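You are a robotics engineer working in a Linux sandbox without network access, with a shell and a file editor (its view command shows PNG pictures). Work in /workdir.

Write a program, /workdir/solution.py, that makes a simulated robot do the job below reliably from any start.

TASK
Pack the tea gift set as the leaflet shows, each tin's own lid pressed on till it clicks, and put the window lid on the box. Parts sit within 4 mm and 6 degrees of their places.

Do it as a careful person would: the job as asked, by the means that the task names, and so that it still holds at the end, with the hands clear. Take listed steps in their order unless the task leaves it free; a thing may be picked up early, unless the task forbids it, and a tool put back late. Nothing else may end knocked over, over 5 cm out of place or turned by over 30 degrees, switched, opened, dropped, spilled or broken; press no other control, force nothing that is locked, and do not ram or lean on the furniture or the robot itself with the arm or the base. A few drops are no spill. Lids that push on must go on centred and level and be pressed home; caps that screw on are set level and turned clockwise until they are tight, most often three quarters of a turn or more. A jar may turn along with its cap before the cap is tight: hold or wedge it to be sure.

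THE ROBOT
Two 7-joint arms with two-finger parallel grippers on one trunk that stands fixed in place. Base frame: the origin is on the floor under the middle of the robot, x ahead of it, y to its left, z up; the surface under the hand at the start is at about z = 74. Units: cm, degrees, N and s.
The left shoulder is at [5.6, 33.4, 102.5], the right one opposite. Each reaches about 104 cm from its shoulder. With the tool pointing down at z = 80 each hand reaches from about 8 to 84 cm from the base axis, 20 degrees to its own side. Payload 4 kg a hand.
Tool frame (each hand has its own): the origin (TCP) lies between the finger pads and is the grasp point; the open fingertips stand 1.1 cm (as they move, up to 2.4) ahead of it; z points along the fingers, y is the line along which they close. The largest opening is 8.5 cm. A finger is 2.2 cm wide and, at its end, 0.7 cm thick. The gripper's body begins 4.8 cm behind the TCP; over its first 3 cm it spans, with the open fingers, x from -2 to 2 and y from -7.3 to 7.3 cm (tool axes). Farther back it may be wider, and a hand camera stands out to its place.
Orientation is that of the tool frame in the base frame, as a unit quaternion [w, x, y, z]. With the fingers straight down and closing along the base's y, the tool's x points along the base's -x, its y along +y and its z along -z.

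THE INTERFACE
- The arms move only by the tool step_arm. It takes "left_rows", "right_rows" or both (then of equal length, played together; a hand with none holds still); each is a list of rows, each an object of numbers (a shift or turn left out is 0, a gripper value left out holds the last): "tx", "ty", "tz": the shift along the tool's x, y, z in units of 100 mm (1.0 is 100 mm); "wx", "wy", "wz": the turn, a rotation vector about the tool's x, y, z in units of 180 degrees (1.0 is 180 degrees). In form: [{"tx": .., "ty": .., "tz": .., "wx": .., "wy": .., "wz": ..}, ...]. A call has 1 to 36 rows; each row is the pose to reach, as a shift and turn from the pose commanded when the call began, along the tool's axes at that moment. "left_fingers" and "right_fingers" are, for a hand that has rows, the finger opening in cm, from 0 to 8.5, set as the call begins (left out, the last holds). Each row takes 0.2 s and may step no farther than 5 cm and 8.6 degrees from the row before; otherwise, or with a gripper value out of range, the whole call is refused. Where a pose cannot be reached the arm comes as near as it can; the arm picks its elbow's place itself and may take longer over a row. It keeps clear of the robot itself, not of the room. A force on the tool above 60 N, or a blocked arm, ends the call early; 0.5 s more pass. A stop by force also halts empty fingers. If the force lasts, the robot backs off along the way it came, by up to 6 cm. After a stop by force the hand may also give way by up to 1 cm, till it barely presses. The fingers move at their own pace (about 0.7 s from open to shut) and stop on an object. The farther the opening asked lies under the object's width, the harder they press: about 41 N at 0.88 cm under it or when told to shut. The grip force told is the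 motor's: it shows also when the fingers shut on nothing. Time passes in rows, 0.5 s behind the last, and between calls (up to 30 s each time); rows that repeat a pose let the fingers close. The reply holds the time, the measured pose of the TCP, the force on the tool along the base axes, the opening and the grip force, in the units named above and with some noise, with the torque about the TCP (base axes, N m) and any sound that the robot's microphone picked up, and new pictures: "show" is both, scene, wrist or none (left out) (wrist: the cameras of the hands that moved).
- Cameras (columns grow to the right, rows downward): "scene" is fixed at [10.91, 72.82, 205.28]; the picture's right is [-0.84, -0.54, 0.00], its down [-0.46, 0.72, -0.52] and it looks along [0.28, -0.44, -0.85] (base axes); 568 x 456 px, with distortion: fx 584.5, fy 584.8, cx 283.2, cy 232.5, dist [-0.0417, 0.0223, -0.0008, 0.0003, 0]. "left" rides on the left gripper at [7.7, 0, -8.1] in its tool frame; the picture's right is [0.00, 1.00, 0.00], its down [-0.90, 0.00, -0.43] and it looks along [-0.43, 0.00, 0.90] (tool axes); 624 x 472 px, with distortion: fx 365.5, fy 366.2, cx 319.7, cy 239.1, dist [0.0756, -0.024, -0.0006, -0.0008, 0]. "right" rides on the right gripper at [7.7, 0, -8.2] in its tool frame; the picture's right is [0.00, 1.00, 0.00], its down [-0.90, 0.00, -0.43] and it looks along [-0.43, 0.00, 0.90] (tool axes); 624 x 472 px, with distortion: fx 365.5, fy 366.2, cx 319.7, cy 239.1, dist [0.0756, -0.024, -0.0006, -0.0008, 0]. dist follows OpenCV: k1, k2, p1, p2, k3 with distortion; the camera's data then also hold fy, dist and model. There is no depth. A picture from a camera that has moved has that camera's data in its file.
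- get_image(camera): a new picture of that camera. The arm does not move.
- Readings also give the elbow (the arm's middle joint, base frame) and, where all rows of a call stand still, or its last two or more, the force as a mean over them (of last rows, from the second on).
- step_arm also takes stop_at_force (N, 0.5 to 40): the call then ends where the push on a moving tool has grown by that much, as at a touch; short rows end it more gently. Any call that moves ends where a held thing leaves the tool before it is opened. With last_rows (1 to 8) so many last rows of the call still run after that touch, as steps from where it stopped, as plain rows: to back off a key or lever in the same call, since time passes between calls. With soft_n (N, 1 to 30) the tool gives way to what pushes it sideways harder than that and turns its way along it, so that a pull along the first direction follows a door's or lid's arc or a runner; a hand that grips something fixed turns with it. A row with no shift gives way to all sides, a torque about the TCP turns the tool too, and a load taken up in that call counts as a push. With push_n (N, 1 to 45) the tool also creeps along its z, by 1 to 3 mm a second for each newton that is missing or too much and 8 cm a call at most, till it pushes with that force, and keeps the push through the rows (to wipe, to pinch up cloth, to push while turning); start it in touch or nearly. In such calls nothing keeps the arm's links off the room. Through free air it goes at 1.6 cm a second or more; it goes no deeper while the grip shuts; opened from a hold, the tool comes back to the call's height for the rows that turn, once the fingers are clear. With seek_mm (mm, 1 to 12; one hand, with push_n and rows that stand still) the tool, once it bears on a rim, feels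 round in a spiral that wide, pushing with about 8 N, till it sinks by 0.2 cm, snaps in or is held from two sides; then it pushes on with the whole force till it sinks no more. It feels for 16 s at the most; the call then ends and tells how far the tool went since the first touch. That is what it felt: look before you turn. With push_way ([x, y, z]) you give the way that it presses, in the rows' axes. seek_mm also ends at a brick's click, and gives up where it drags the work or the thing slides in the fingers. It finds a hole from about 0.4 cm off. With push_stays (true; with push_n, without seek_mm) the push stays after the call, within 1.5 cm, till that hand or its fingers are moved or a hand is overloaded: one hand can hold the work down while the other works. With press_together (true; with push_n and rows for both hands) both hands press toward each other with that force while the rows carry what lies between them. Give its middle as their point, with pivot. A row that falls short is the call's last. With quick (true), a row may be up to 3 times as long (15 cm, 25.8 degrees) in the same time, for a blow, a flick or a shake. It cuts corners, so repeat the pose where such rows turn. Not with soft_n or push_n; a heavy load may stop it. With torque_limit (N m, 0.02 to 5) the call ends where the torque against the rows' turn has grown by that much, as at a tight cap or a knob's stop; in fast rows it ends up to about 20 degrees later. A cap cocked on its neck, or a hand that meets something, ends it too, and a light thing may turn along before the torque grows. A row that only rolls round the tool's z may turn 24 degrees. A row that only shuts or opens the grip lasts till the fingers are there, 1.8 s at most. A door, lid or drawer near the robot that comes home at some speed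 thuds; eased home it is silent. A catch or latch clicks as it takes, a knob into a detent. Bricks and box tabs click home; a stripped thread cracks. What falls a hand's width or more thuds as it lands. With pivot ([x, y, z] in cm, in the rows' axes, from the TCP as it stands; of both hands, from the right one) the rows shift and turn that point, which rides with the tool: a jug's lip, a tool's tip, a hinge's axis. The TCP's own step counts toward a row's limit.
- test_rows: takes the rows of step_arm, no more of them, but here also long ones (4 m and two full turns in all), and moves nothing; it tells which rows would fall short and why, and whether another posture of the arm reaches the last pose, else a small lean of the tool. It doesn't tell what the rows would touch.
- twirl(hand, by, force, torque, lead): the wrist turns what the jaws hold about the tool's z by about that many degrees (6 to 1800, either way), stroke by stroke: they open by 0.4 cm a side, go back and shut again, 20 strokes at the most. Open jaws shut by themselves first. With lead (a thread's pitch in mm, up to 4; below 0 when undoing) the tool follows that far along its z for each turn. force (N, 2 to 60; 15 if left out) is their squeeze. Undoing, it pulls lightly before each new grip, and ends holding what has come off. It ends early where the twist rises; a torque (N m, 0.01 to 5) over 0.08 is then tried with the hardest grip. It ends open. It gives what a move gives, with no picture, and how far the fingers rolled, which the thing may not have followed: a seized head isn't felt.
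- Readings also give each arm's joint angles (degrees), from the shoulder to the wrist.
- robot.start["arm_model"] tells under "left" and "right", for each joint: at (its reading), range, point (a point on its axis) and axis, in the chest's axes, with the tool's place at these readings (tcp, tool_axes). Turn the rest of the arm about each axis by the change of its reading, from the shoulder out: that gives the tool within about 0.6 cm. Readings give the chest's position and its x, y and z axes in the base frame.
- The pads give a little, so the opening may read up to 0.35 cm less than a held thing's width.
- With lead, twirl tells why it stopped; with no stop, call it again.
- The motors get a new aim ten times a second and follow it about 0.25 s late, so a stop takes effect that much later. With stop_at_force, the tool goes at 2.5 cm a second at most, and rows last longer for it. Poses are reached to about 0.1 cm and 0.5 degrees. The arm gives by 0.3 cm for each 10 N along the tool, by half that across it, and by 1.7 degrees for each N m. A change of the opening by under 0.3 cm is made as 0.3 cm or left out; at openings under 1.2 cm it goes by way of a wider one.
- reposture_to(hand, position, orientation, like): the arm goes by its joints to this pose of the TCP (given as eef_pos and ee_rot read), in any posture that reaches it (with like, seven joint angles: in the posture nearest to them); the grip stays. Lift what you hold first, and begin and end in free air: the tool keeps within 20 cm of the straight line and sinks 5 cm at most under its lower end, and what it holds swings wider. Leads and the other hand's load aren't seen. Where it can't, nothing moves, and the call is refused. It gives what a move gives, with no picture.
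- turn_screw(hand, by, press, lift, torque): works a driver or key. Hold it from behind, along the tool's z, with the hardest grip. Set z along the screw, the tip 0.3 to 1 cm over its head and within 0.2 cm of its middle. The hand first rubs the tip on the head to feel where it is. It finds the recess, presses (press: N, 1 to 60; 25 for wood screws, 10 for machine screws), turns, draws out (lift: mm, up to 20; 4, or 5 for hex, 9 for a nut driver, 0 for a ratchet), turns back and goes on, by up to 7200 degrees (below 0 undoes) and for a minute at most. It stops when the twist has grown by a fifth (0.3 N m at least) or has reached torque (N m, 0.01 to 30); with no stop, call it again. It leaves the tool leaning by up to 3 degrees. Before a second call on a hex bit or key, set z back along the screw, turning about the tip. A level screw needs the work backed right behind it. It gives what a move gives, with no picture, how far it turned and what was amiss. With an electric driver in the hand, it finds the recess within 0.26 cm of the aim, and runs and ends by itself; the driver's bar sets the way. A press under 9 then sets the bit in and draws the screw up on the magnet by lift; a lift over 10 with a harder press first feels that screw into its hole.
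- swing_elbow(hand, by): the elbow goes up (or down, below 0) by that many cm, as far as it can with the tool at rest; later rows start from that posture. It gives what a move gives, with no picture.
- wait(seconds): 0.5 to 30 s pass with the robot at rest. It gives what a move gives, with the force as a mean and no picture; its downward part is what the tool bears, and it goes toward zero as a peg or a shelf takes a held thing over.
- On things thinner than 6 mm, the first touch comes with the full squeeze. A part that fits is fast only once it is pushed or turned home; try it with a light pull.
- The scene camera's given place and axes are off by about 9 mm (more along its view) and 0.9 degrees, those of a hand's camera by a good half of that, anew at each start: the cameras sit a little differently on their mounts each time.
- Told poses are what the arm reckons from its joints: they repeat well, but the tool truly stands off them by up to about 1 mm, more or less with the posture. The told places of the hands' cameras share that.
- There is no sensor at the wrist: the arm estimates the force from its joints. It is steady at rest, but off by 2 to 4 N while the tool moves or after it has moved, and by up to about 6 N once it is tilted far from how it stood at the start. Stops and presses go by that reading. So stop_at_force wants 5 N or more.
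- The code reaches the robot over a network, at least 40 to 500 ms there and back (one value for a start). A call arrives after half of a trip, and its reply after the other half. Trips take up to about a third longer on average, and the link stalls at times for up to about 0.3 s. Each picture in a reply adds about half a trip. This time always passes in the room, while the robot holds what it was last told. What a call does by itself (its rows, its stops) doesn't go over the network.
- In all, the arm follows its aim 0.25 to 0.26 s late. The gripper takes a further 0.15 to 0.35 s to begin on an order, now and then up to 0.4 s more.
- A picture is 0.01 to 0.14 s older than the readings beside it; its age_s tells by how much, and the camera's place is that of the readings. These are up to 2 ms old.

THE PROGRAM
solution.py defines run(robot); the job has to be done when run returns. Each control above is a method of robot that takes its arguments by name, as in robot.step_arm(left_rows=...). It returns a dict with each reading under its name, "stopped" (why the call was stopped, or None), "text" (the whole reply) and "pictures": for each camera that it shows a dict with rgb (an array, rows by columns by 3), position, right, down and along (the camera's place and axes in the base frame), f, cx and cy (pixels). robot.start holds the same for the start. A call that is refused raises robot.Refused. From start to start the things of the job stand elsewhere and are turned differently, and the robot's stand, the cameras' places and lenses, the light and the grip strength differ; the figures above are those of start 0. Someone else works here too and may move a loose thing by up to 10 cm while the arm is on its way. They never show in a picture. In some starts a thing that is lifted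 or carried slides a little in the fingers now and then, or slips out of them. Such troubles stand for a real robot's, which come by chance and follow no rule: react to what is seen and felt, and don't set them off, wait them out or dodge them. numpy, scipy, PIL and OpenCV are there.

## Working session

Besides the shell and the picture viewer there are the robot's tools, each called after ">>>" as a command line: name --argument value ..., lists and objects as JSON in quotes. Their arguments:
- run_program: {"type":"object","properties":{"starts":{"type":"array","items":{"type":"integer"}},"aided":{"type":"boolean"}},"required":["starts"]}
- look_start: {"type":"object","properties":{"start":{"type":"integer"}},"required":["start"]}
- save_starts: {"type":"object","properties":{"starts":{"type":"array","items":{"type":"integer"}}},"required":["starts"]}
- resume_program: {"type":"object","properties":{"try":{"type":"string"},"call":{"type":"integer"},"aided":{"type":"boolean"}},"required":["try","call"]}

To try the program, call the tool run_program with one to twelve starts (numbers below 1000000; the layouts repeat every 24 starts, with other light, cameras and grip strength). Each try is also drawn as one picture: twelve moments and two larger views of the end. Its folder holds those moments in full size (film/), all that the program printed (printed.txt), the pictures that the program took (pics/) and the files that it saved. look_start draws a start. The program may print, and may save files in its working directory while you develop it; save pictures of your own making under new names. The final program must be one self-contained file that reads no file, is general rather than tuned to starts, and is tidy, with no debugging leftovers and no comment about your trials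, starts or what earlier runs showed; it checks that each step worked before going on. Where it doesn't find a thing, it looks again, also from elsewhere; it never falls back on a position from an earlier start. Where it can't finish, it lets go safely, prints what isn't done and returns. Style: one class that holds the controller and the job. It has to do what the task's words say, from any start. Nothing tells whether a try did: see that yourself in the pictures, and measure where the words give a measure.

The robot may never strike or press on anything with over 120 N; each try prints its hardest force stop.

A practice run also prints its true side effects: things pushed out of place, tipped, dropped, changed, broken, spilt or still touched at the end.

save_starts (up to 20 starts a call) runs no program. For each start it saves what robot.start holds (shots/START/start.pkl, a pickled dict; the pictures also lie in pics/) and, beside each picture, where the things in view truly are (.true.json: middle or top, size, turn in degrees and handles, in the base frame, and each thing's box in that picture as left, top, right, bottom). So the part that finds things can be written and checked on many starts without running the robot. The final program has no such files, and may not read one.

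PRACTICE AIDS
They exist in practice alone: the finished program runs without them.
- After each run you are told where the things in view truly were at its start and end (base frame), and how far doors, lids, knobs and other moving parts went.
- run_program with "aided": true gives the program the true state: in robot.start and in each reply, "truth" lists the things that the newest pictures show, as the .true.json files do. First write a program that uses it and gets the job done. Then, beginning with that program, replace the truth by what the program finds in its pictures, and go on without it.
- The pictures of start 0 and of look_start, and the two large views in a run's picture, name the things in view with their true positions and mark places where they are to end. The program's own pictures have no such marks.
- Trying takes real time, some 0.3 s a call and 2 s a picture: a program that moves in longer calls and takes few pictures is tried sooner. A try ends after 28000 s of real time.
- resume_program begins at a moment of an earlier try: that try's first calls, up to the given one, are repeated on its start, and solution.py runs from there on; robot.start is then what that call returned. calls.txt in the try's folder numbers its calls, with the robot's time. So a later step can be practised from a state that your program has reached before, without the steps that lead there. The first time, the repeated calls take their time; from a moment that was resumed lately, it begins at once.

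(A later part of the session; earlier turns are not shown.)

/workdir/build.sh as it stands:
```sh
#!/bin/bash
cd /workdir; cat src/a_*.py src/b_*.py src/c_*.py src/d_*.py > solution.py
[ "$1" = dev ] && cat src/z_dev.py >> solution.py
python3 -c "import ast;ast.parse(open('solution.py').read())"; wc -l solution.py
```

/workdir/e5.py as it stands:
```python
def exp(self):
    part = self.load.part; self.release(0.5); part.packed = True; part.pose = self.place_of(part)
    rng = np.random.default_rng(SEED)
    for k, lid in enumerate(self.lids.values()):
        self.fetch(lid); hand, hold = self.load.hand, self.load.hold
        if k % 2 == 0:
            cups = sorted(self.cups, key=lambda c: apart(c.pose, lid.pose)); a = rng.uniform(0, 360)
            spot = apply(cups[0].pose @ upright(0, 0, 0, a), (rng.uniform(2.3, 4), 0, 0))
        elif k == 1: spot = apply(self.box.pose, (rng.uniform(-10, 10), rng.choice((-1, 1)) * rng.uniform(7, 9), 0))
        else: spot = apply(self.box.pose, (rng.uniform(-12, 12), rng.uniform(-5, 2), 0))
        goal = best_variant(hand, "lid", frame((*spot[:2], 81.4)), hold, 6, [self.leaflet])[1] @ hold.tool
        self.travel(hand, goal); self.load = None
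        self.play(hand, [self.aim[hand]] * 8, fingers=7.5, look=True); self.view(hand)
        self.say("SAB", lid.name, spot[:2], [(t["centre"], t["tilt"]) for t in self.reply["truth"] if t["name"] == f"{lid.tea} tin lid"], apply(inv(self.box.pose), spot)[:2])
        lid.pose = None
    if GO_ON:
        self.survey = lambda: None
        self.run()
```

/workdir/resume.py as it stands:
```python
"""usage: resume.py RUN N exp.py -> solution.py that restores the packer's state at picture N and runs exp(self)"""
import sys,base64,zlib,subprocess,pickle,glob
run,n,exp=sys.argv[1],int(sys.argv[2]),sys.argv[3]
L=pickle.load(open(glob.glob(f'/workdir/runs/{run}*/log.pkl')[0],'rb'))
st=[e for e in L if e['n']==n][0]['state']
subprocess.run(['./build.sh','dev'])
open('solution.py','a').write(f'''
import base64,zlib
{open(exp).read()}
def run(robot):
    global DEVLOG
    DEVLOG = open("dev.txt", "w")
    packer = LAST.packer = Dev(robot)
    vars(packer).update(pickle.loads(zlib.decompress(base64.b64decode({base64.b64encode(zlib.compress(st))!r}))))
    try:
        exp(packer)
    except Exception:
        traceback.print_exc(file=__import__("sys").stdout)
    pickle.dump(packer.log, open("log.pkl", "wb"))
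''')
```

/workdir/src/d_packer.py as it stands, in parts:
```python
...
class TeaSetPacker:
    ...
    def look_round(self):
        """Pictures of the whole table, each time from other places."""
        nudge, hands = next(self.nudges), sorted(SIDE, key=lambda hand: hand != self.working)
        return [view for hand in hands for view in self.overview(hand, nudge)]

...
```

View /workdir/view/a.png

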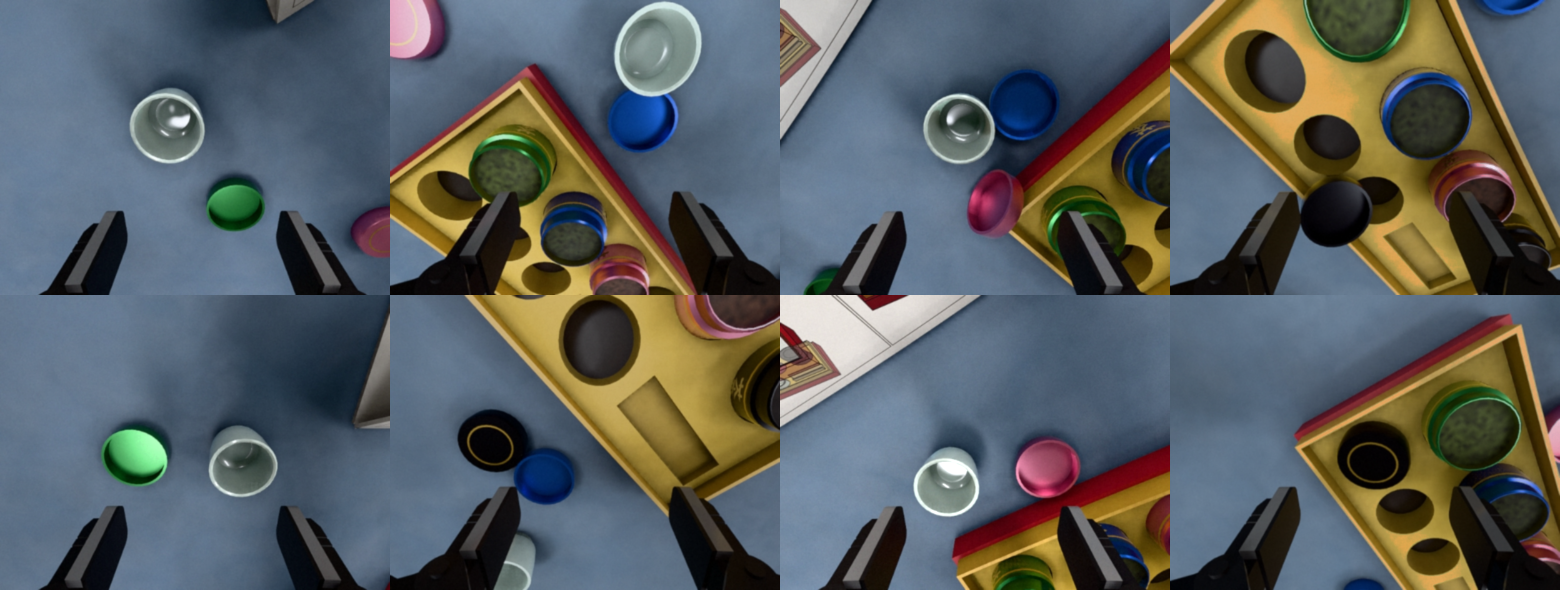

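```bash
cd /workdir; tail -2 runs/043_start161/calls.txt; cat > e6.py <<'E'
def exp(self):
    self.look_round(); self.look_round()
E
python3 resume.py 043_start161 114 e6.py
```

```text
113 345.0 s step_arm
114 348.1 s step_arm
1507 solution.py
```

>>> resume_program --try "043_start161" --call 114 --aided true

```text
start 161: the program ran to its end; ended at 441 s after 35 calls; force stops 0; side effects: none; picture: runs/044_start161/film.png
truly, at the start (base frame, cm): tea set box middle [56.2, -5.2, 76.0], turned -92.0 degrees; foam insert middle [73.7, 42.5, 75.2], turned 171.0 degrees; jasmine tea tin middle [78.1, -38.0, 76.6], turned -72.0 degrees; oolong tea tin middle [69.8, -2.5, 76.6], turned -85.0 degrees; rose tea tin middle [56.7, -32.3, 76.6], turned -9.0 degrees; smoked tea tin middle [72.3, 14.3, 76.6], turned -130.0 degrees; tasting cup middle [78.4, 26.7, 75.9], turned 81.0 degrees; tasting cup middle [34.0, -14.8, 75.9], turned 179.0 degrees; tasting cup middle [70.6, 5.3, 75.9], turned 63.0 degrees; bamboo scoop middle [71.5, -24.5, 74.9], turned -158.0 degrees; window lid middle [56.4, -48.6, 77.2], turned 20.0 degrees; jasmine tin lid middle [45.8, 27.5, 74.6], turned 99.0 degrees; oolong tin lid middle [69.2, -13.9, 74.6], turned -9.0 degrees; rose tin lid middle [59.2, 16.0, 74.6], turned 87.0 degrees; smoked tin lid middle [41.7, -6.0, 74.6], turned -132.0 degrees
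truly, at the end (base frame, cm): tea set box middle [56.2, -5.1, 76.0], turned -92.0 degrees; foam insert middle [56.1, -5.0, 75.6], turned -92.0 degrees; jasmine tea tin middle [59.6, 4.9, 77.0], turned -55.0 degrees; oolong tea tin middle [59.4, -1.8, 77.0], turned -105.0 degrees; rose tea tin middle [59.2, -8.4, 77.0], turned 1.0 degrees; smoked tea tin middle [59.1, -14.9, 77.0], turned -126.0 degrees; tasting cup middle [78.4, 26.7, 75.9], turned 81.0 degrees; tasting cup middle [70.6, 5.3, 75.9], turned 64.0 degrees; bamboo scoop middle [71.5, -24.5, 74.9], turned -158.0 degrees; window lid middle [56.4, -48.6, 77.2], turned 20.0 degrees; jasmine tin lid middle [77.8, 34.7, 74.6], turned -116.0 degrees; rose tin lid middle [66.9, -1.5, 74.6], turned -91.0 degrees; smoked tin lid middle [53.4, 5.6, 77.5], turned -129.0 degrees; leaflet middle [89.7, -3.0, 87.3], turned -90.0 degrees
```

```bash
cd /workdir && python3 resume.py 042_start161 114 e6.py
```

```text
1507 solution.py
```

>>> resume_program --try "042_start161" --call 114 --aided true

```text
start 161: the program ran to its end; ended at 440 s after 35 calls; force stops 0; side effects: none; picture: runs/045_start161/film.png
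truly, at the start (base frame, cm): tea set box middle [56.2, -5.2, 76.0], turned -92.0 degrees; foam insert middle [73.7, 42.5, 75.2], turned 171.0 degrees; jasmine tea tin middle [78.1, -38.0, 76.6], turned -72.0 degrees; oolong tea tin middle [69.8, -2.5, 76.6], turned -85.0 degrees; rose tea tin middle [56.7, -32.3, 76.6], turned -9.0 degrees; smoked tea tin middle [72.3, 14.3, 76.6], turned -130.0 degrees; tasting cup middle [78.4, 26.7, 75.9], turned 81.0 degrees; tasting cup middle [34.0, -14.8, 75.9], turned 179.0 degrees; tasting cup middle [70.6, 5.3, 75.9], turned 63.0 degrees; bamboo scoop middle [71.5, -24.5, 74.9], turned -158.0 degrees; window lid middle [56.4, -48.6, 77.2], turned 20.0 degrees; jasmine tin lid middle [45.8, 27.5, 74.6], turned 99.0 degrees; oolong tin lid middle [69.2, -13.9, 74.6], turned -9.0 degrees; rose tin lid middle [59.2, 16.0, 74.6], turned 87.0 degrees; smoked tin lid middle [41.7, -6.0, 74.6], turned -132.0 degrees
truly, at the end (base frame, cm):
```

```bash
cd /workdir && ls && cat build.sh && wc -l src/*.py && ls runs | tail -20
```

```text
build.sh
cal008.pkl
dv.py
e1.py
e2.py
e3.py
e4.py
e5.py
e6.py
ed.py
exp_base.py
lib_truth.py
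meas.py
mont.py
off1.py
pics
resume.py
runs
sab.py
shots
solution.py
src
src_020
src_022
src_025
src_035
start0
sumdev.py
t1.py
t10.py
t11.py
t12.py
t13.py
t14.py
t15.py
t16.py
t17.py
t18.py
t19.py
t2.py
t20.py
t21.py
t22.py
t23.py
t24.py
t25.py
t26.py
t27.py
t28.py
t29.py
t3.py
t4.py
t5.py
t6.py
t7.py
t8.py
t9.py
view
x1.py
#!/bin/bash
cd /workdir; cat src/a_*.py src/b_*.py src/c_*.py src/d_*.py > solution.py
[ "$1" = dev ] && cat src/z_dev.py >> solution.py
python3 -c "import ast;ast.parse(open('solution.py').read())"; wc -l solution.py
  277 src/a_geometry.py
  407 src/b_vision.py
  129 src/c_planning.py
  593 src/d_packer.py
  101 src/z_dev.py
 1507 total
039_start156
039_start157
039_start158
040_start149
041_start153
041_start159
041_start160
041_start161
041_start162
041_start163
041_start164
041_start165
041_start166
041_start167
041_start168
041_start169
042_start161
043_start161
044_start161
045_start161
```

```bash
cd /workdir && cat src/a_geometry.py src/b_vision.py
```

```text
"""Packs the tea gift set as its leaflet shows. Lengths are in cm, angles in degrees.

The hand cameras find the parts by colour and measure them by fitting their known edges.
A pose is a 4 x 4 matrix; a part's frame has its origin in the middle of its foot, with z up.
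"""
import itertools
from types import SimpleNamespace as Record

import cv2
import numpy as np
from numpy.linalg import inv, norm
from scipy.linalg import polar
from scipy.ndimage import gaussian_filter1d
from scipy.optimize import least_squares, linear_sum_assignment
from scipy.spatial.transform import Rotation

TABLE_Z = 74.0
TRAVEL_Z = TABLE_Z + 7.4    # nothing but the leaflet stands this high
WORK_AREA = (24, 104, -75, 75)
ATTEMPTS = 8

SIDE = {"left": 1, "right": -1}
SHOULDER = {hand: np.array([5.6, 33.4 * side, 102.5]) for hand, side in SIDE.items()}
UPPER_ARM, FOREARM, WRIST_LENGTH = 42.0, 31.4, 30.95
EASY_POSTURE = [-20.0, 30.0, -5.0, 85.0, 0.0, 65.0, 10.0]
CAMERA_PLACE = np.array([7.7, 0, -8.1])

# The set. Pockets are given in the frame of the foam, which is that of the box but for height.
TIN_POCKETS = [(-9.9, 3.2), (-3.3, 3.2), (3.3, 3.2), (9.9, 3.2)]
CUP_POCKETS = [(-10.4, -3.4), (-4.6, -3.4), (1.2, -3.4)]
SCOOP_POCKET = (8.8, -3.4)
POCKET_SIZE = {"tin": (2.57,), "cup": (2.32,), "scoop": (4.1, 1.44)}
FOAM_HEIGHT, RIM_HEIGHT = 2.4, 4.0
SEAT_HEIGHT = {"foam": 0.4, "tin": 0.4, "lid": 4.7, "cup": 0.4, "scoop": 2.0, "cover": 2.4}
# How much higher a part stands when it misses its seat.
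LEDGE_HEIGHT = {"foam": 1.0, "tin": 2.4, "lid": 0.9, "cup": 2.4, "scoop": 0.7, "cover": 1.6}
TEA_COLOUR = {"jasmine": "green", "oolong": "blue", "rose": "pink", "smoked": "black"}
SHEET_WIDTH, SHEET_DEPTH, SHEET_SLOPE = 42.0, 19.3, 62.0

# Outlines as (radius, height) or (half length, half width, height), from the foot upward.
PROFILE = {
    "tin": [(2.42, 0), (2.5, 0.1), (2.5, 4.1), (2.22, 5.2)],
    "lid": [(2.5, 0), (2.5, 1.24), (2.44, 1.3)],
    "cup": [(1.45, 0), (1.9, 0.55), (2.08, 1.4), (2.27, 3.8)],
    "scoop": [(4, 0.6, 0), (4, 1.25, 0.9), (4, 1.33, 1.9)],
    "foam": [(13.6, 6.7, 0), (13.6, 6.7, 2.4)],
    "cover": [(14.4, 7.5, 0), (14.4, 7.5, 4)],
    "box": [(14.4, 7.5, 0), (14.4, 7.5, 2.4), (14.0, 7.1, 4)],
}
ROUND = ("tin", "lid", "cup")

# How parts are held: grips as (x, y, heading, width) in the part's frame, how high the fingers' ends stay
# above its foot, and the tool's tilts. The window lid ("cover") is taken by its handle and the foam by a
# web between two pockets, where slanted fingers wedge and don't sink in.
TILTS = (0, 7, 14, 21, 28, 35)
WEBS = [(-0.75, -0.18, -50.1, 5.95), (-0.98, -0.2, 36.3, 3.65), (2.21, -0.22, -17.6, 2.6)]
GRIPS = {
    "foam": ([(x, y, heading + turn, width) for x, y, heading, width in WEBS for turn in (0, 180)], 0.6, (21, 28)),
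    "tin": ([(0, 0, 0, 5.0)], 3.0, TILTS),
    "lid": ([(0, 0, 0, 5.0)], 0.25, TILTS),
    "cup": ([(0, 0, 0, 4.5)], 2.7, TILTS),
    "scoop": ([(0, 0, 0, 2.65)], 1.0, TILTS),
    "cover": ([(0, 0, 0, 1.4)], 4.9, TILTS),
}

# How far a held part may slide and turn, with y the line along which the fingers close; foam also squashes.
SLIDE = {
    "foam": (0.6, 0.3, 0.6, 2, 5, 2, 0.06, 0.06),
    "tin": (0.6, 0.2, 0.6, 0, 0, 0),
    "lid": (0.6, 0.2, 0.4, 0, 6, 0),
    "cup": (0.6, 0.2, 0.6, 0, 0, 0),
    "scoop": (0.8, 0.2, 0.4, 0, 6, 0),
    "cover": (0.8, 0.3, 0.4, 1, 6, 2),
}

# Hue, saturation and value ranges in a picture that is balanced on the table's colour.
TABLE_RGB = np.array([92, 111, 132], np.float32)
COLOURS = {
    "glare": [(0, 360, 0, 0.06, 0.85, 9)],
    "green": [(88, 168, 0.24, 1, 0.08, 9)],
    "blue": [(203, 245, 0.60, 1, 0.20, 9), (205, 250, 0.15, 1, 0.72, 9)],
    "pink": [(290, 350, 0.08, 0.56, 0.28, 9), (290, 346, 0.5, 0.9, 0.2, 9), (350, 365, 0.12, 0.48, 0.5, 9)],
    "black": [(0, 360, 0, 1, 0, 0.17)],
    "grey": [(210, 420, 0, 0.18, 0.15, 0.85)],
    "tea": [(-25, 88, 0.13, 0.8, 0.10, 0.36), (0, 360, 0, 0.2, 0, 0.27)],
    "red": [(345, 368, 0.5, 1, 0.15, 9), (345, 364, 0.33, 1, 0.4, 9)],
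    "yellow": [(28, 56, 0.33, 1, 0.28, 9), (28, 72, 0.28, 1, 0.48, 9)],
    "cup": [(105, 196, 0.04, 0.24, 0.22, 9)],
    "paper": [(-30, 70, 0, 0.25, 0.45, 9), (0, 360, 0, 0.1, 0.5, 9)],
}
PRINTED_TINT = {"jasmine": (0.28, 0.45, 0.27), "oolong": (0.23, 0.22, 0.55),
                "rose": (0.50, 0.22, 0.28), "smoked": (0.35, 0.34, 0.31)}
# Directions in RGB in which the colour changes across an edge; ANY takes every change.
ANY, BRIGHT, PALE = np.zeros(3), np.array([0.7, 0.7, 0]), np.array([0.6, 0.6, 0.5])
GOLD, GOLD_ON_RED = np.array([0.6, 0.5, -0.6]), np.array([0.2, 1.0, 0])


# ---------------------------------------------------------------------------------- geometry

def frame(place=(0, 0, 0), turn=(0, 0, 0)):
    pose = np.eye(4)
    pose[:3, :3] = Rotation.from_rotvec(turn, degrees=True).as_matrix()
    pose[:3, 3] = place
    return pose


def upright(x, y, z, yaw=0.0):
    return frame((x, y, z), (0, 0, yaw))


def shifted(pose, by):
    return frame(by) @ pose


def raised(pose, by):
    return shifted(pose, (0, 0, by))


def strained(squash, shear=0.0):
    """Squeezes along y by a share, as the fingers squeeze something soft."""
    strain = np.eye(4)
    strain[:2, :2] = (1, shear), (shear, 1 - squash)
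    return strain


def apply(pose, points):
    return np.asarray(points, float) @ pose[:3, :3].T + pose[:3, 3]


def turn_of(pose):
    return Rotation.from_matrix(pose[:3, :3]).as_rotvec(degrees=True)


def yaw_of(pose):
    """The direction of a pose's x on the table, read from its y, which stays level."""
    return np.degrees(np.arctan2(-pose[..., 0, 1], pose[..., 1, 1]))


def wrap(angle):
    return (angle + 180) % 360 - 180


def apart(a, b):
    return norm(a[:2, 3] - b[:2, 3])


def ring(size, z, centre=(0, 0), count=48):
    """Points and tangents, counter-clockwise round a circle (radius,) or a rectangle (a, b)."""
    if len(size) == 1:
        angle = np.arange(count) * 2 * np.pi / count
        flat = size[0] * np.c_[np.cos(angle), np.sin(angle)]
        tangents = np.c_[-np.sin(angle), np.cos(angle), 0 * angle]
    else:
        corners = np.array([(1, -1), (1, 1), (-1, 1), (-1, -1), (1, -1)]) * size
        flat, tangents = [], []
        for a, b in zip(corners, corners[1:]):
            length = norm(b - a)
            for s in np.linspace(0.2, length - 0.2, max(4, round(count * length / sum(size) / 4))):
                flat.append(a + (b - a) * s / length)
                tangents.append([*(b - a) / length, 0])
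    return np.c_[np.add(flat, centre), np.full(len(flat), z)], np.array(tangents)


def corners_of(kind):
    """Points whose convex hull is the part's body."""
    if kind in ROUND:
        return np.vstack([ring((r,), z)[0] for r, z in PROFILE[kind]])
    return np.array([(sx * a, sy * b, z) for a, b, z in PROFILE[kind] for sx in (1, -1) for sy in (1, -1)])


def block(xs, ys, zs):
    return np.array(list(itertools.product(xs, ys, zs)), float)


BODY = {kind: corners_of(kind) for kind in PROFILE}
# The convex pieces that hide what lies behind a part; the window lid has two windows.
OPAQUE = {kind: [BODY[kind]] for kind in PROFILE}
OPAQUE["cover"] = [block((-4.3, 4.3), (-7.5, 7.5), (3.7, 4))] + [
    block(xs, ys, zs) * (side, side, 1) for side in (1, -1) for xs, ys, zs in (
        ((12.7, 14.4), (-7.5, 7.5), (3.7, 4)), ((14.1, 14.4), (-7.5, 7.5), (0, 4)),
        ((-14.4, 14.4), (5.7, 7.5), (3.7, 4)), ((-14.4, 14.4), (7.2, 7.5), (0, 4)))]


def outside(points, size, centre=(0, 0)):
    """How far points lie outside a circle (radius,) or a rectangle (a, b), seen from above."""
    offset = points[..., :2] - centre
    return norm(offset, axis=-1) - size[0] if len(size) == 1 else (abs(offset) - size).max(-1)


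def footprint(kind):
    return tuple(np.max(PROFILE[kind], axis=0)[:-1])


def height(kind):
    return 6.5 if kind == "cover" else PROFILE[kind][-1][-1]


def on_table(pose):
    return abs(pose[2, 3] - TABLE_Z) < 1e-6


def toppled(pose):
    return pose[2, 2] < 0.7


def rested(kind, pose, level):
    """The same pose, with the part's lowest point at this level."""
    return raised(pose, level - apply(pose, BODY[kind])[:, 2].min())


def tipped(kind, pose, heading, angle):
    """The pose of a part that stood at `pose` and has tipped toward `heading` on the spot."""
    turned = pose @ upright(0, 0, 0, heading) @ frame(turn=(0, angle, 0)) @ frame((0, 0, -height(kind) / 2))
    return rested(kind, turned, pose[2, 3])


def level_axes(kind, pose):
    """The frame of the table's axes in the part's middle, as seen from the part."""
    return inv(pose) @ frame(apply(pose, (0, 0, height(kind) / 2)))


def top_of(part):
    return apply(part.pose, BODY[part.kind])[:, 2].max() + height(part.kind) - PROFILE[part.kind][-1][-1]


def covers(part, pose):
    """Whether a pose lies on the ground that a part takes up."""
    middle = apply(inv(part.pose), pose[:3, 3])
    if part.kind == "leaflet":
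        return outside(middle, (SHEET_WIDTH / 2, 40), (0, 40)) < 0
    return outside(middle, footprint(part.kind)) < 0


def pockets():
    return ([("tin", at) for at in TIN_POCKETS] + [("cup", at) for at in CUP_POCKETS]
            + [("scoop", SCOOP_POCKET)])


def on_sheet(across, up):
    """Points of the leaflet's sloping sheet; its frame lies in the middle of its front edge."""
    slope = np.radians(SHEET_SLOPE)
    across, up = np.broadcast_arrays(across, up)
    return np.stack([across, up * np.cos(slope), up * np.sin(slope) + 0.2], -1)


def tip_reach(gap):
    """How far the fingertips stand ahead of the TCP."""
    return np.interp(gap, [0, 3, 5, 6.5, 8.5], [2.4, 2.35, 2.1, 1.75, 1.1])


def tool_axes(heading, tilt):
    """Fingers down, the camera standing out toward `heading`, the tips leaning that way by `tilt`."""
    return frame(turn=(0, 0, heading)) @ frame(turn=(0, -tilt, 0)) @ frame(turn=(180, 0, 0))


def finger_pieces(gap):
    """The corners of the convex pieces of both fingers, in the tool frame."""
    tip, pieces = tip_reach(gap), []
    for side in (1, -1):
        for half, spans in ((1.1, [(0, 0, 0.7), (3.8, 0, 0.7)]), (0.7, [(0.8, 0.7, 1.3), (3.8, 0.7, 1.3)]),
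                            (1.9, [(4.0, 0, 3.3), (6.0, -0.8, 4.6)])):
            pieces.append(np.array([(x, side * (gap / 2 + y), tip - back)
                                    for back, *ys in spans for y in ys for x in (-half, half)]))
    return pieces


def hand_spheres(gap):
    """The hand, its camera and the wrist as rows of x, y, z and radius in the tool frame."""
    rows = [(7.9, 0, -9, 3.3), (0, 0, -15, 5.5), (6.5, 0, -18, 5.2), (0, 0, -31, 6.5)]
    rows += [(x, y, -4.8, 0.4) for x in (-2, 2) for y in np.linspace(-7.3, 7.3, 7)]
    for piece in finger_pieces(gap):
        low, high = piece[:4], piece[4:]
        low, high = (np.vstack([c, (c + c[[1, 3, 0, 2]]) / 2]) for c in (low, high))
        rows += [(*point, 0) for share in (0, 0.25, 0.6) for point in low + share * (high - low)]
    return np.array(rows)


# ---------------------------------------------------------------------------------- pictures

def like_colour(pixels, colour, width):
    """Which pixels have nearly this colour's tint, and roughly its brightness."""
    ratio = np.log((pixels + 1.0) / (colour + 1.0))
    return (np.ptp(ratio, axis=-1) < width) & (abs(ratio.mean(-1)) < 2.5 * width)


def balanced(rgb, table_rgb):
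    """A picture with the table brought to its nominal colour; what is overexposed stays white."""
    rgb = cv2.GaussianBlur(rgb.astype(np.float32), (0, 0), 0.8)
    pixels = rgb[::4, ::4]
    table = like_colour(pixels, table_rgb, 0.22)
    gain = TABLE_RGB / (np.median(pixels[table], axis=0) if table.mean() > 0.2 else table_rgb)
    glare = np.clip((rgb.min(2, keepdims=True) - 225) / 25, 0, 1)
    return (1 - glare) * gain * (rgb + 3 * np.maximum(rgb - 240, 0)) + glare * 255


def make_view(picture, table_rgb, correction):
    """A colour-balanced picture with its camera; `correction` is the mount's error and the zoom."""
    told = np.eye(4)
    told[:3] = np.c_[picture["right"], picture["down"], picture["along"], picture["position"]]
    rgb = balanced(picture["rgb"], table_rgb).astype(np.float32)
    view = Record(rgb=rgb, hsv=cv2.cvtColor(rgb / 255, cv2.COLOR_RGB2HSV), told=told, masks={}, foam=None,
                  focal=np.array([picture["f"], picture.get("fy", picture["f"])]),
                  centre=np.array([picture["cx"], picture["cy"]]),
                  distortion=picture.get("dist", np.zeros(5)), clear=np.ones(rgb.shape[:2], np.float32))
    set_camera(view, correction)
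    return view


def set_camera(view, correction):
    view.camera = view.told @ frame(correction[:3], correction[3:6])
    view.zoom = 1 + correction[6] / 100


def project(view, points):
    local = (points - view.camera[:3, 3]) @ view.camera[:3, :3]
    depth = np.maximum(local[..., 2], 0.5)
    x, y = local[..., 0] / depth, local[..., 1] / depth
    k1, k2, p1, p2 = view.distortion[:4]
    r2 = np.minimum(x * x + y * y, 1.6)
    radial = 1 + k1 * r2 + k2 * r2 * r2
    bent = np.stack([x * radial + 2 * p1 * x * y + p2 * (r2 + 2 * x * x),
                     y * radial + p1 * (r2 + 2 * y * y) + 2 * p2 * x * y], -1)
    return bent * view.focal * view.zoom + view.centre


def sample(image, pixels):
    """The image's values at an array of pixels (rows, columns, 2); zero outside of it."""
    return cv2.remap(image, np.clip(pixels, -9999, 9999).astype(np.float32), None, cv2.INTER_LINEAR)


def table_colour(picture):
    """The table's colour in this camera and light: the commonest one in the middle of the work area."""
    view = make_view(picture, TABLE_RGB, np.zeros(7))
    pixels = sample(picture["rgb"], project(view, grid(38, 78, -40, 40, 2) + (0, 0, TABLE_Z))).reshape(-1, 3)
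    likely = like_colour(pixels, TABLE_RGB, 0.6) & (pixels.max(1) > 50)
    return pixels[np.argmax(likely * like_colour(pixels, pixels[:, None], 0.16).sum(1))]


def hull_mask(view, pieces, margin=0):
    """The pixels that convex pieces, given by their corners, cover."""
    mask = np.zeros(view.clear.shape, np.uint8)
    for corners in pieces:
        cv2.fillConvexPoly(mask, cv2.convexHull(project(view, corners).round().astype(np.int32)), 1)
    return cv2.dilate(mask, np.ones((2 * margin + 1,) * 2, np.uint8)) > 0


def without(view, mask):
    """The same view with more of it hidden."""
    return Record(**{**vars(view), "clear": view.clear * ~mask})


def past(view, parts):
    """The same view without what these parts cover."""
    return without(view, hull_mask(view, [apply(part.pose, piece) for part in parts for piece in OPAQUE[part.kind]], 4))


def colour_mask(view, names):
    if names not in view.masks:
        hue, saturation, value = cv2.split(view.hsv)
        mask = np.zeros(hue.shape, bool)
        for h0, h1, s0, s1, v0, v1 in (row for name in names for row in COLOURS[name]):
            mask |= (((hue - h0) % 360 <= h1 - h0) & (saturation >= s0) & (saturation <= s1 + 0.01)
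< truncated lines 363-421 >
...ED, (x, 0), 60) for x in (-8.5, 8.5)])
    if kind == "leaflet":
        half, up = SHEET_WIDTH / 2, np.linspace(0.5, 20, 30)
        rising = np.tile(on_sheet(0, 1) - on_sheet(0, 0), (len(up), 1))
        return np.vstack([edge(on_sheet(np.linspace(-half, half, 40), 0), [(1, 0, 0)] * 40, BRIGHT),
                          edge(on_sheet(half, up), rising, BRIGHT), edge(on_sheet(-half, up), -rising, BRIGHT)])
    edges = [silhouette(kind, view, pose)]
    eye = apply(inv(pose), view.camera[:3, 3])
    if kind == "lid":
        edges.append(strip((1.63,), 0.15, 1.3, GOLD, count=22))
    elif kind == "cup" and eye[2] > 3.8:
        edges.append(strip((2.145,), 0.26, 3.8, PALE, count=36))
    elif kind == "scoop":
        # Its ends are open: past one that faces away, the trough's bottom is the outline.
        edges = [edges[0][(edges[0][:, 2] < 1.8) | (abs(edges[0][:, 3]) > 0.5)]]
        x, y = np.linspace(-3.8, 3.8, 14), np.linspace(-0.6, 0.6, 7)
        edges += [edge(np.c_[x, np.full(14, wall + side * 0.14), np.full(14, 1.9)], [(1, 0, 0)] * 14, -side * BRIGHT)
                  for wall in (-1.19, 1.19) for side in (1, -1)]
        edges += [edge(np.c_[np.full(7, end), y, 0.28 + 0.6 * y ** 2], np.c_[0 * y, np.ones(7), 1.2 * y])
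                  for end in (-4, 4) if eye[0] / end < 1]
    elif kind == "tin":
        if eye[2] > 5.2:
            edges.append(edge(*ring((2.12,), 5.2, count=32), -PALE))
        for z, side in itertools.product((0.55, 3.6), (1, -1)):
            line = edge(*ring((2.5,), z + side * 0.06), -side * GOLD)
            sight = eye - line[:, :3]
            edges.append(line[(line[:, :2] * sight[:, :2]).sum(1) / 2.5 > 0.3 * norm(sight, axis=1)])
    return np.vstack(edges)


# ---------------------------------------------------------------------------------- edge fitting

def probe(view, edges, pose, nudges, offsets):
    """Looks across each visible model edge: where it lies, how it moves, what edges the picture has."""
    points = apply(pose, edges[:, :3])
    at = project(view, points)
    burnt = sample(colour_mask(view, ("glare",)), at + [[(3, 0)], [(-3, 0)], [(0, 3)], [(0, -3)]]).min(0)
    seen = (sample(view.clear, at[None])[0] > 0.99) & (burnt < 0.5)
    if view.foam is not None:
        local = apply(inv(view.foam), points)
        seen &= (outside(local, footprint("foam")) > 0) | (local[:, 2] > FOAM_HEIGHT - 0.05)
    if not seen.any():
        return None
    edges, at = edges[seen], at[seen]
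    along = project(view, apply(pose, edges[:, :3] + 0.01 * edges[:, 3:6])) - at
    normal = along[:, ::-1] * (1, -1) / (norm(along, axis=1, keepdims=True) + 1e-9)
    slopes = np.stack([((project(view, apply(pose @ nudge, edges[:, :3])) - at) * normal).sum(1) * 100
                       for nudge in nudges], 1)
    line = at[:, None] + offsets[None, :, None] * normal[:, None]
    change = sample(view.rgb, line + normal[:, None]) - sample(view.rgb, line - normal[:, None])
    wanted = edges[:, None, 6:]
    contrast = np.where(wanted.any(2), np.maximum((change * wanted).sum(2), 0), norm(change, axis=2))
    before, after = np.roll(contrast, 1, 1), np.roll(contrast, -1, 1)
    peak = (contrast > before) & (contrast >= after) & (contrast > 7) & (sample(view.clear, line) > 0.99)
    peak[:, [0, -1]] = False
    exact = offsets + 0.25 * (before - after) / np.minimum(before - 2 * contrast + after, -1e-6)
    return edges[:, :3], at, normal, slopes, peak * contrast / (contrast + 20), exact


def best_shift(slopes, strength, offsets, width):
    """The move, within `width` of the span, that puts the most model edges on picture edges."""
    random, rows = np.random.default_rng(0), np.arange(len(slopes))
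    best = np.zeros(slopes.shape[1])
    scans = np.vstack([np.outer(np.linspace(-2, 2, 81), axis) for axis in np.eye(len(best))])
    for share in (1, 0.6, 0.35, 0.2, 0.1):
        blur = max(1.5, 0.15 * share * width * np.percentile(norm(slopes, axis=1), 80))
        support = np.minimum(gaussian_filter1d(strength, blur, axis=1, mode="constant") * blur * 2.5, 0.9)
        tries = np.vstack([scans, random.uniform(-share, share, (700, len(best)))])
        moves = np.clip(best + tries * width, -width, width)
        columns = np.clip((moves @ slopes.T - offsets[0]) * 2 + 0.5, 0, len(offsets) - 1).astype(int)
        best = moves[np.argmax(support[rows, columns].mean(1) * (1 - 0.03 * (moves ** 2).sum(1)))]
    return best


def fit(views, model, pose, span, pivot=np.eye(4)):
    """Moves `pose` till the model's edges lie on the views'.

    `model` is a kind of part or an array of edges. `span` bounds three shifts, three turns and, for a
    soft thing, a squash and a shear, all in the frame `pivot`. The result's quality is the share of the
    edges in sight that were found.
    """
    axes = np.diag(np.r_[span, 0.0, 0.0][:8])[np.nonzero(span)[0]]

    def move(by):
        shift, turn, strain = np.split(by @ axes, (3, 6))
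        return pivot @ frame(shift, turn) @ strained(*strain) @ inv(pivot)

    nudges = [move(row / 100) for row in np.eye(len(axes))]
    moved = np.zeros(len(axes))
    for width, reach in ((1, 40), (0.3, 16), (0, 6), (0, 5), (0, 4)):
        offsets = np.arange(-reach, reach + 0.1, 0.5)
        probes = [(view, probe(view, edges_of(model, view, pose) if isinstance(model, str) else model,
                               pose, nudges, offsets)) for view in views]
        probes = [(view, found) for view, found in probes if found]
        if sum(len(found[0]) for _, found in probes) < 16:
            return Record(pose=pose, quality=0.0, matches=[])
        points, at, normal, slopes, strength, exact = map(np.concatenate, zip(*(f for _, f in probes)))
        if width:
            step = best_shift(slopes, strength, offsets, width)
        else:
            nearest = (np.arange(len(at)), np.argmax(strength * np.exp(-(offsets / 3) ** 2), axis=1))
            miss, trust = exact[nearest] * (strength[nearest] > 0), strength[nearest]
            step = np.zeros(len(axes))
            for _ in range(5):
                weighted = slopes.T * trust / (1 + (miss - slopes @ step) ** 2) * min(1, 60 / len(at))
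                step = np.linalg.solve(weighted @ slopes + 4 * np.eye(len(axes)), weighted @ miss - 4 * moved)
        pose, moved = pose @ move(step), moved + step
    good = (trust > 0) & (abs(miss - slopes @ step) < 1.6)
    owner = np.concatenate([np.full(len(found[0]), k) for k, (_, found) in enumerate(probes)])
    pixels = at + miss[:, None] * normal
    matches = [(view, *(array[good & (owner == k)] for array in (points, pixels, normal)))
               for k, (view, _) in enumerate(probes)]
    return Record(pose=pose, quality=good.mean(), matches=matches)


def fit_widely(views, model, pose, span, pivot=np.eye(4)):
    """The best of a fit close to the pose and of fits farther out."""
    fits = [fit(views, model, pose, np.multiply(span, share), pivot) for share in (0.4, 1, 2)]
    return max(zip(fits, (0.04, 0.02, 0)), key=lambda pair: pair[0].quality + pair[1])[0]


def solve_camera(matches, pose, correction):
    """The camera correction and box pose that explain the box's edges in all views, and the worst miss."""
    def misses(values):
        box = pose @ upright(values[7], values[8], 0, values[9])
        for view, points, pixels, normal in matches:
            set_camera(view, values[:7])
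            yield ((project(view, apply(box, points)) - pixels) * normal).sum(1)

    spread = np.array([0.5, 0.5, 0.7, 0.5, 0.5, 0.5, 0.3])
    values = least_squares(lambda v: np.concatenate([*misses(v), 2 * v[:7] / spread]),
                           np.r_[correction, 0, 0, 0], loss="soft_l1").x
    worst = max(np.percentile(abs(miss), 70) for miss in misses(values))
    return values[:7], pose @ upright(values[7], values[8], 0, values[9]), worst


# ---------------------------------------------------------------------------------- finding parts

def colours_of(part):
    if part.kind in ("tin", "lid"):
        extra = {"tin": ("tea", "black"), "lid": ("grey",) if part.tea == "smoked" else ()}[part.kind]
        return (TEA_COLOUR[part.tea],) + extra
    return ({"cup": "cup", "cover": "red", "leaflet": "paper"}.get(part.kind, "yellow"),)


def pattern(kind, points):
    """Seen from above: where a part shows its colour, where it does not, and at what height."""
    if kind == "leaflet":
        beyond = outside(points, (SHEET_WIDTH / 2, 0.9), (0, 0.9))
        return beyond < 0, (beyond > 0.8) & (beyond < 3) & (points[..., 1] < 1.8), 1.2
    beyond = outside(points, footprint(kind))
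    if kind == "box":
        return abs(beyond + 0.6) < 0.35, (abs(beyond - 1.8) < 0.8) | (abs(beyond + 3) < 0.8), 3.7
    gaps = {"foam": [(POCKET_SIZE[k], at) for k, at in pockets() if k != "scoop"],
            "cover": [((4.2, 5.7), (x, 0)) for x in (-8.5, 8.5)]}.get(kind, [])
    within = np.min([outside(points, *gap) for gap in gaps] + [np.ones_like(beyond)], axis=0)
    level = PROFILE[kind][-1][-1] * (1 if gaps else 0.7)
    return (beyond < -0.1) & (within > 0.1), (abs(beyond - 1.1) < 0.6) | (within < -0.9), level


def grid(x0, x1, y0, y1, cell):
    x, y = np.meshgrid(np.arange(x0, x1 + 1e-6, cell), np.arange(y0, y1 + 1e-6, cell))
    return np.stack([x, y, 0 * x], -1)


def candidates(views, kind, colours, foot, count):
    """The upright poses at this height where the views best show a part's pattern."""
    x0, x1, y0, y1 = WORK_AREA
    small = kind in ROUND or kind == "scoop"
    cell, radius = (0.3, 6) if small else (0.5, 24 if kind == "leaflet" else 19)
    local = grid(-radius, radius, -radius, radius, cell)
    ground = grid(x0 - radius, x1 + radius, y0 - radius, y1 + radius, cell)
    hits, seen = colour_votes(views, colours, ground + (0, 0, foot + pattern(kind, local)[2]))
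    votes = ((2 * hits - seen) / np.maximum(seen, 1)).astype(np.float32)
    yaws = {"foam": range(0, 360, 3), "leaflet": range(-120, -59, 2), "scoop": range(0, 180, 8)}.get(
        kind, [0] if kind in ROUND else range(0, 180, 3))
    best = best_yaw = -np.inf
    for yaw in yaws:
        own, other, _ = pattern(kind, apply(upright(0, 0, 0, -yaw), local))
        score = cv2.matchTemplate(votes, (own / own.sum() - other / other.sum()).astype(np.float32) / 2,
                                  cv2.TM_CCORR)
        best, best_yaw = np.maximum(best, score), np.where(score > best, yaw, best_yaw)
    poses = []
    while len(poses) < count and best.max() > 0.2:
        row, column = np.unravel_index(np.argmax(best), best.shape)
        poses.append(upright(x0 + column * cell, y0 + row * cell, foot, best_yaw[row, column]))
        cv2.circle(best, (int(column), int(row)), round(3 / cell), 0, -1)
    return poses


def looks_like(part, views, pose):
    """Whether the colours at a pose are those of this part."""
    if part.kind not in ROUND:
        return True
    top = PROFILE[part.kind][-1][1]
    face = apply(pose, np.vstack([ring((r,), top)[0] for r in (0.5, 0.9, 1.2)]))
    if part.kind != "tin":
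        side = apply(pose, ring((footprint(part.kind)[0] - 0.15,), top - 0.6)[0])
        return colour_share(views, colours_of(part), np.vstack([face, side])) > 0.4
    wall = apply(pose, np.vstack([ring((r,), z)[0] for r, z in ((2.2, 5.1), (2.35, 4.3), (2.4, 3), (2.4, 1.5))]))
    shares = {tea: 0.06 if tea == "smoked" else colour_share(views, (colour,), wall)
              for tea, colour in TEA_COLOUR.items()}
    if max(shares, key=shares.get) != part.tea:
        return False
    if toppled(pose):
        return colour_share(views, colours_of(part), wall) > 0.4
    mouth = apply(pose, ring((1.63,), top)[0])
    return (colour_share(views, ("tea", "black"), face) > 0.7
            and colour_share(views, ("yellow",), np.vstack([face, mouth])) < 0.05)


def fit_freely(views, kind, guess, turn):
    """Fits a part that may be anywhere near the guess and aslant; it may be turned by `turn` on the table."""
    rough = fit_widely(views, kind, guess, (0.8, 0.8, 0.8, 9, 9, turn), level_axes(kind, guess))
    return fit(views, kind, rough.pose, (0.4, 0.4, 0.5, 4, 4, min(turn, 5)), level_axes(kind, rough.pose))


def locate(part, views, fallen=False):
    """The poses at which the views show this part, the surest first.

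    It is sought upright on the table and, if it may have fallen, also on other things and toppled.
    """
    kind, colours = part.kind, colours_of(part)
    fitter, yaw, count = (fit, 0, 8) if kind in ROUND else (fit_widely, 5, 3)
    fits = [fitter(views, kind, guess, (1, 1, 0, 0, 0, yaw))
            for guess in candidates(views, kind, colours, TABLE_Z, count)]
    for foot in TABLE_Z + np.arange(0, 6, 1.4) if fallen else ():
        for guess in candidates(views, kind, colours, foot, count):
            fits.append(fit_freely(views, kind, guess, yaw))
            if kind in ("tin", "cup") and looks_like(part, views, tipped(kind, guess, 0, 90)):
                lying = [tipped(kind, guess, heading, 90) for heading in range(0, 360, 30)]
                rough = max((fit(views, kind, pose, (1, 1, 0, 0, 0, 15), level_axes(kind, pose)) for pose in lying),
                            key=lambda found: found.quality)
                fits.append(fit_freely(views, kind, rough.pose, 8))
                fits.append(fit_freely(views, kind, tipped(kind, guess, 0, 180), 0))
    fits.sort(key=lambda found: -found.quality - 0.12 * on_table(found.pose) - 0.04 * found.pose[2, 2])
    return [found.pose for found in fits if looks_like(part, views, found.pose)
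            and found.quality > (0.42 if kind in ROUND and on_table(found.pose) else 0.5)
            and (on_table(found.pose) or apply(found.pose, BODY[kind])[:, 2].min() > TABLE_Z - 0.4)]


def rim_matches(views, guess):
    """The box's rim as found in each view on its own, for cameras that aren't calibrated yet."""
    matches = []
    for view in views:
        rough = fit([view], "box", guess, (2.2, 2.2, 1.5, 0, 0, 3))
        fine = fit([view], "box", rough.pose, (0.3, 0.3, 0.5, 1.5, 1.5, 0.7))
        matches += fine.matches if fine.quality > 0.7 else []
    return matches


def read_order(views, leaflet):
    """The teas from left to right in the leaflet's view from above, or None if it can't be read."""
    spots, tints = grid(-0.45, 0.45, -0.45, 0.45, 0.15).reshape(-1, 3), []
    for x, _ in TIN_POCKETS:
        points = apply(leaflet, on_sheet(13.45 + 0.42 * x + spots[:, 0], 6.1 + spots[:, 1]))[None]
        colours = np.vstack([sample(view.rgb, project(view, points))[sample(view.clear, project(view, points)) > 0.99]
                             for view in views])
        if not len(colours):
            return None
        tints.append(np.median(colours / (colours.sum(1, keepdims=True) + 1), axis=0))
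    misses = norm(np.array(tints)[:, None] - list(PRINTED_TINT.values()), axis=2)
    places, teas = linear_sum_assignment(misses)
    return [list(PRINTED_TINT)[k] for k in teas] if misses[places, teas].mean() < 0.08 else None
```

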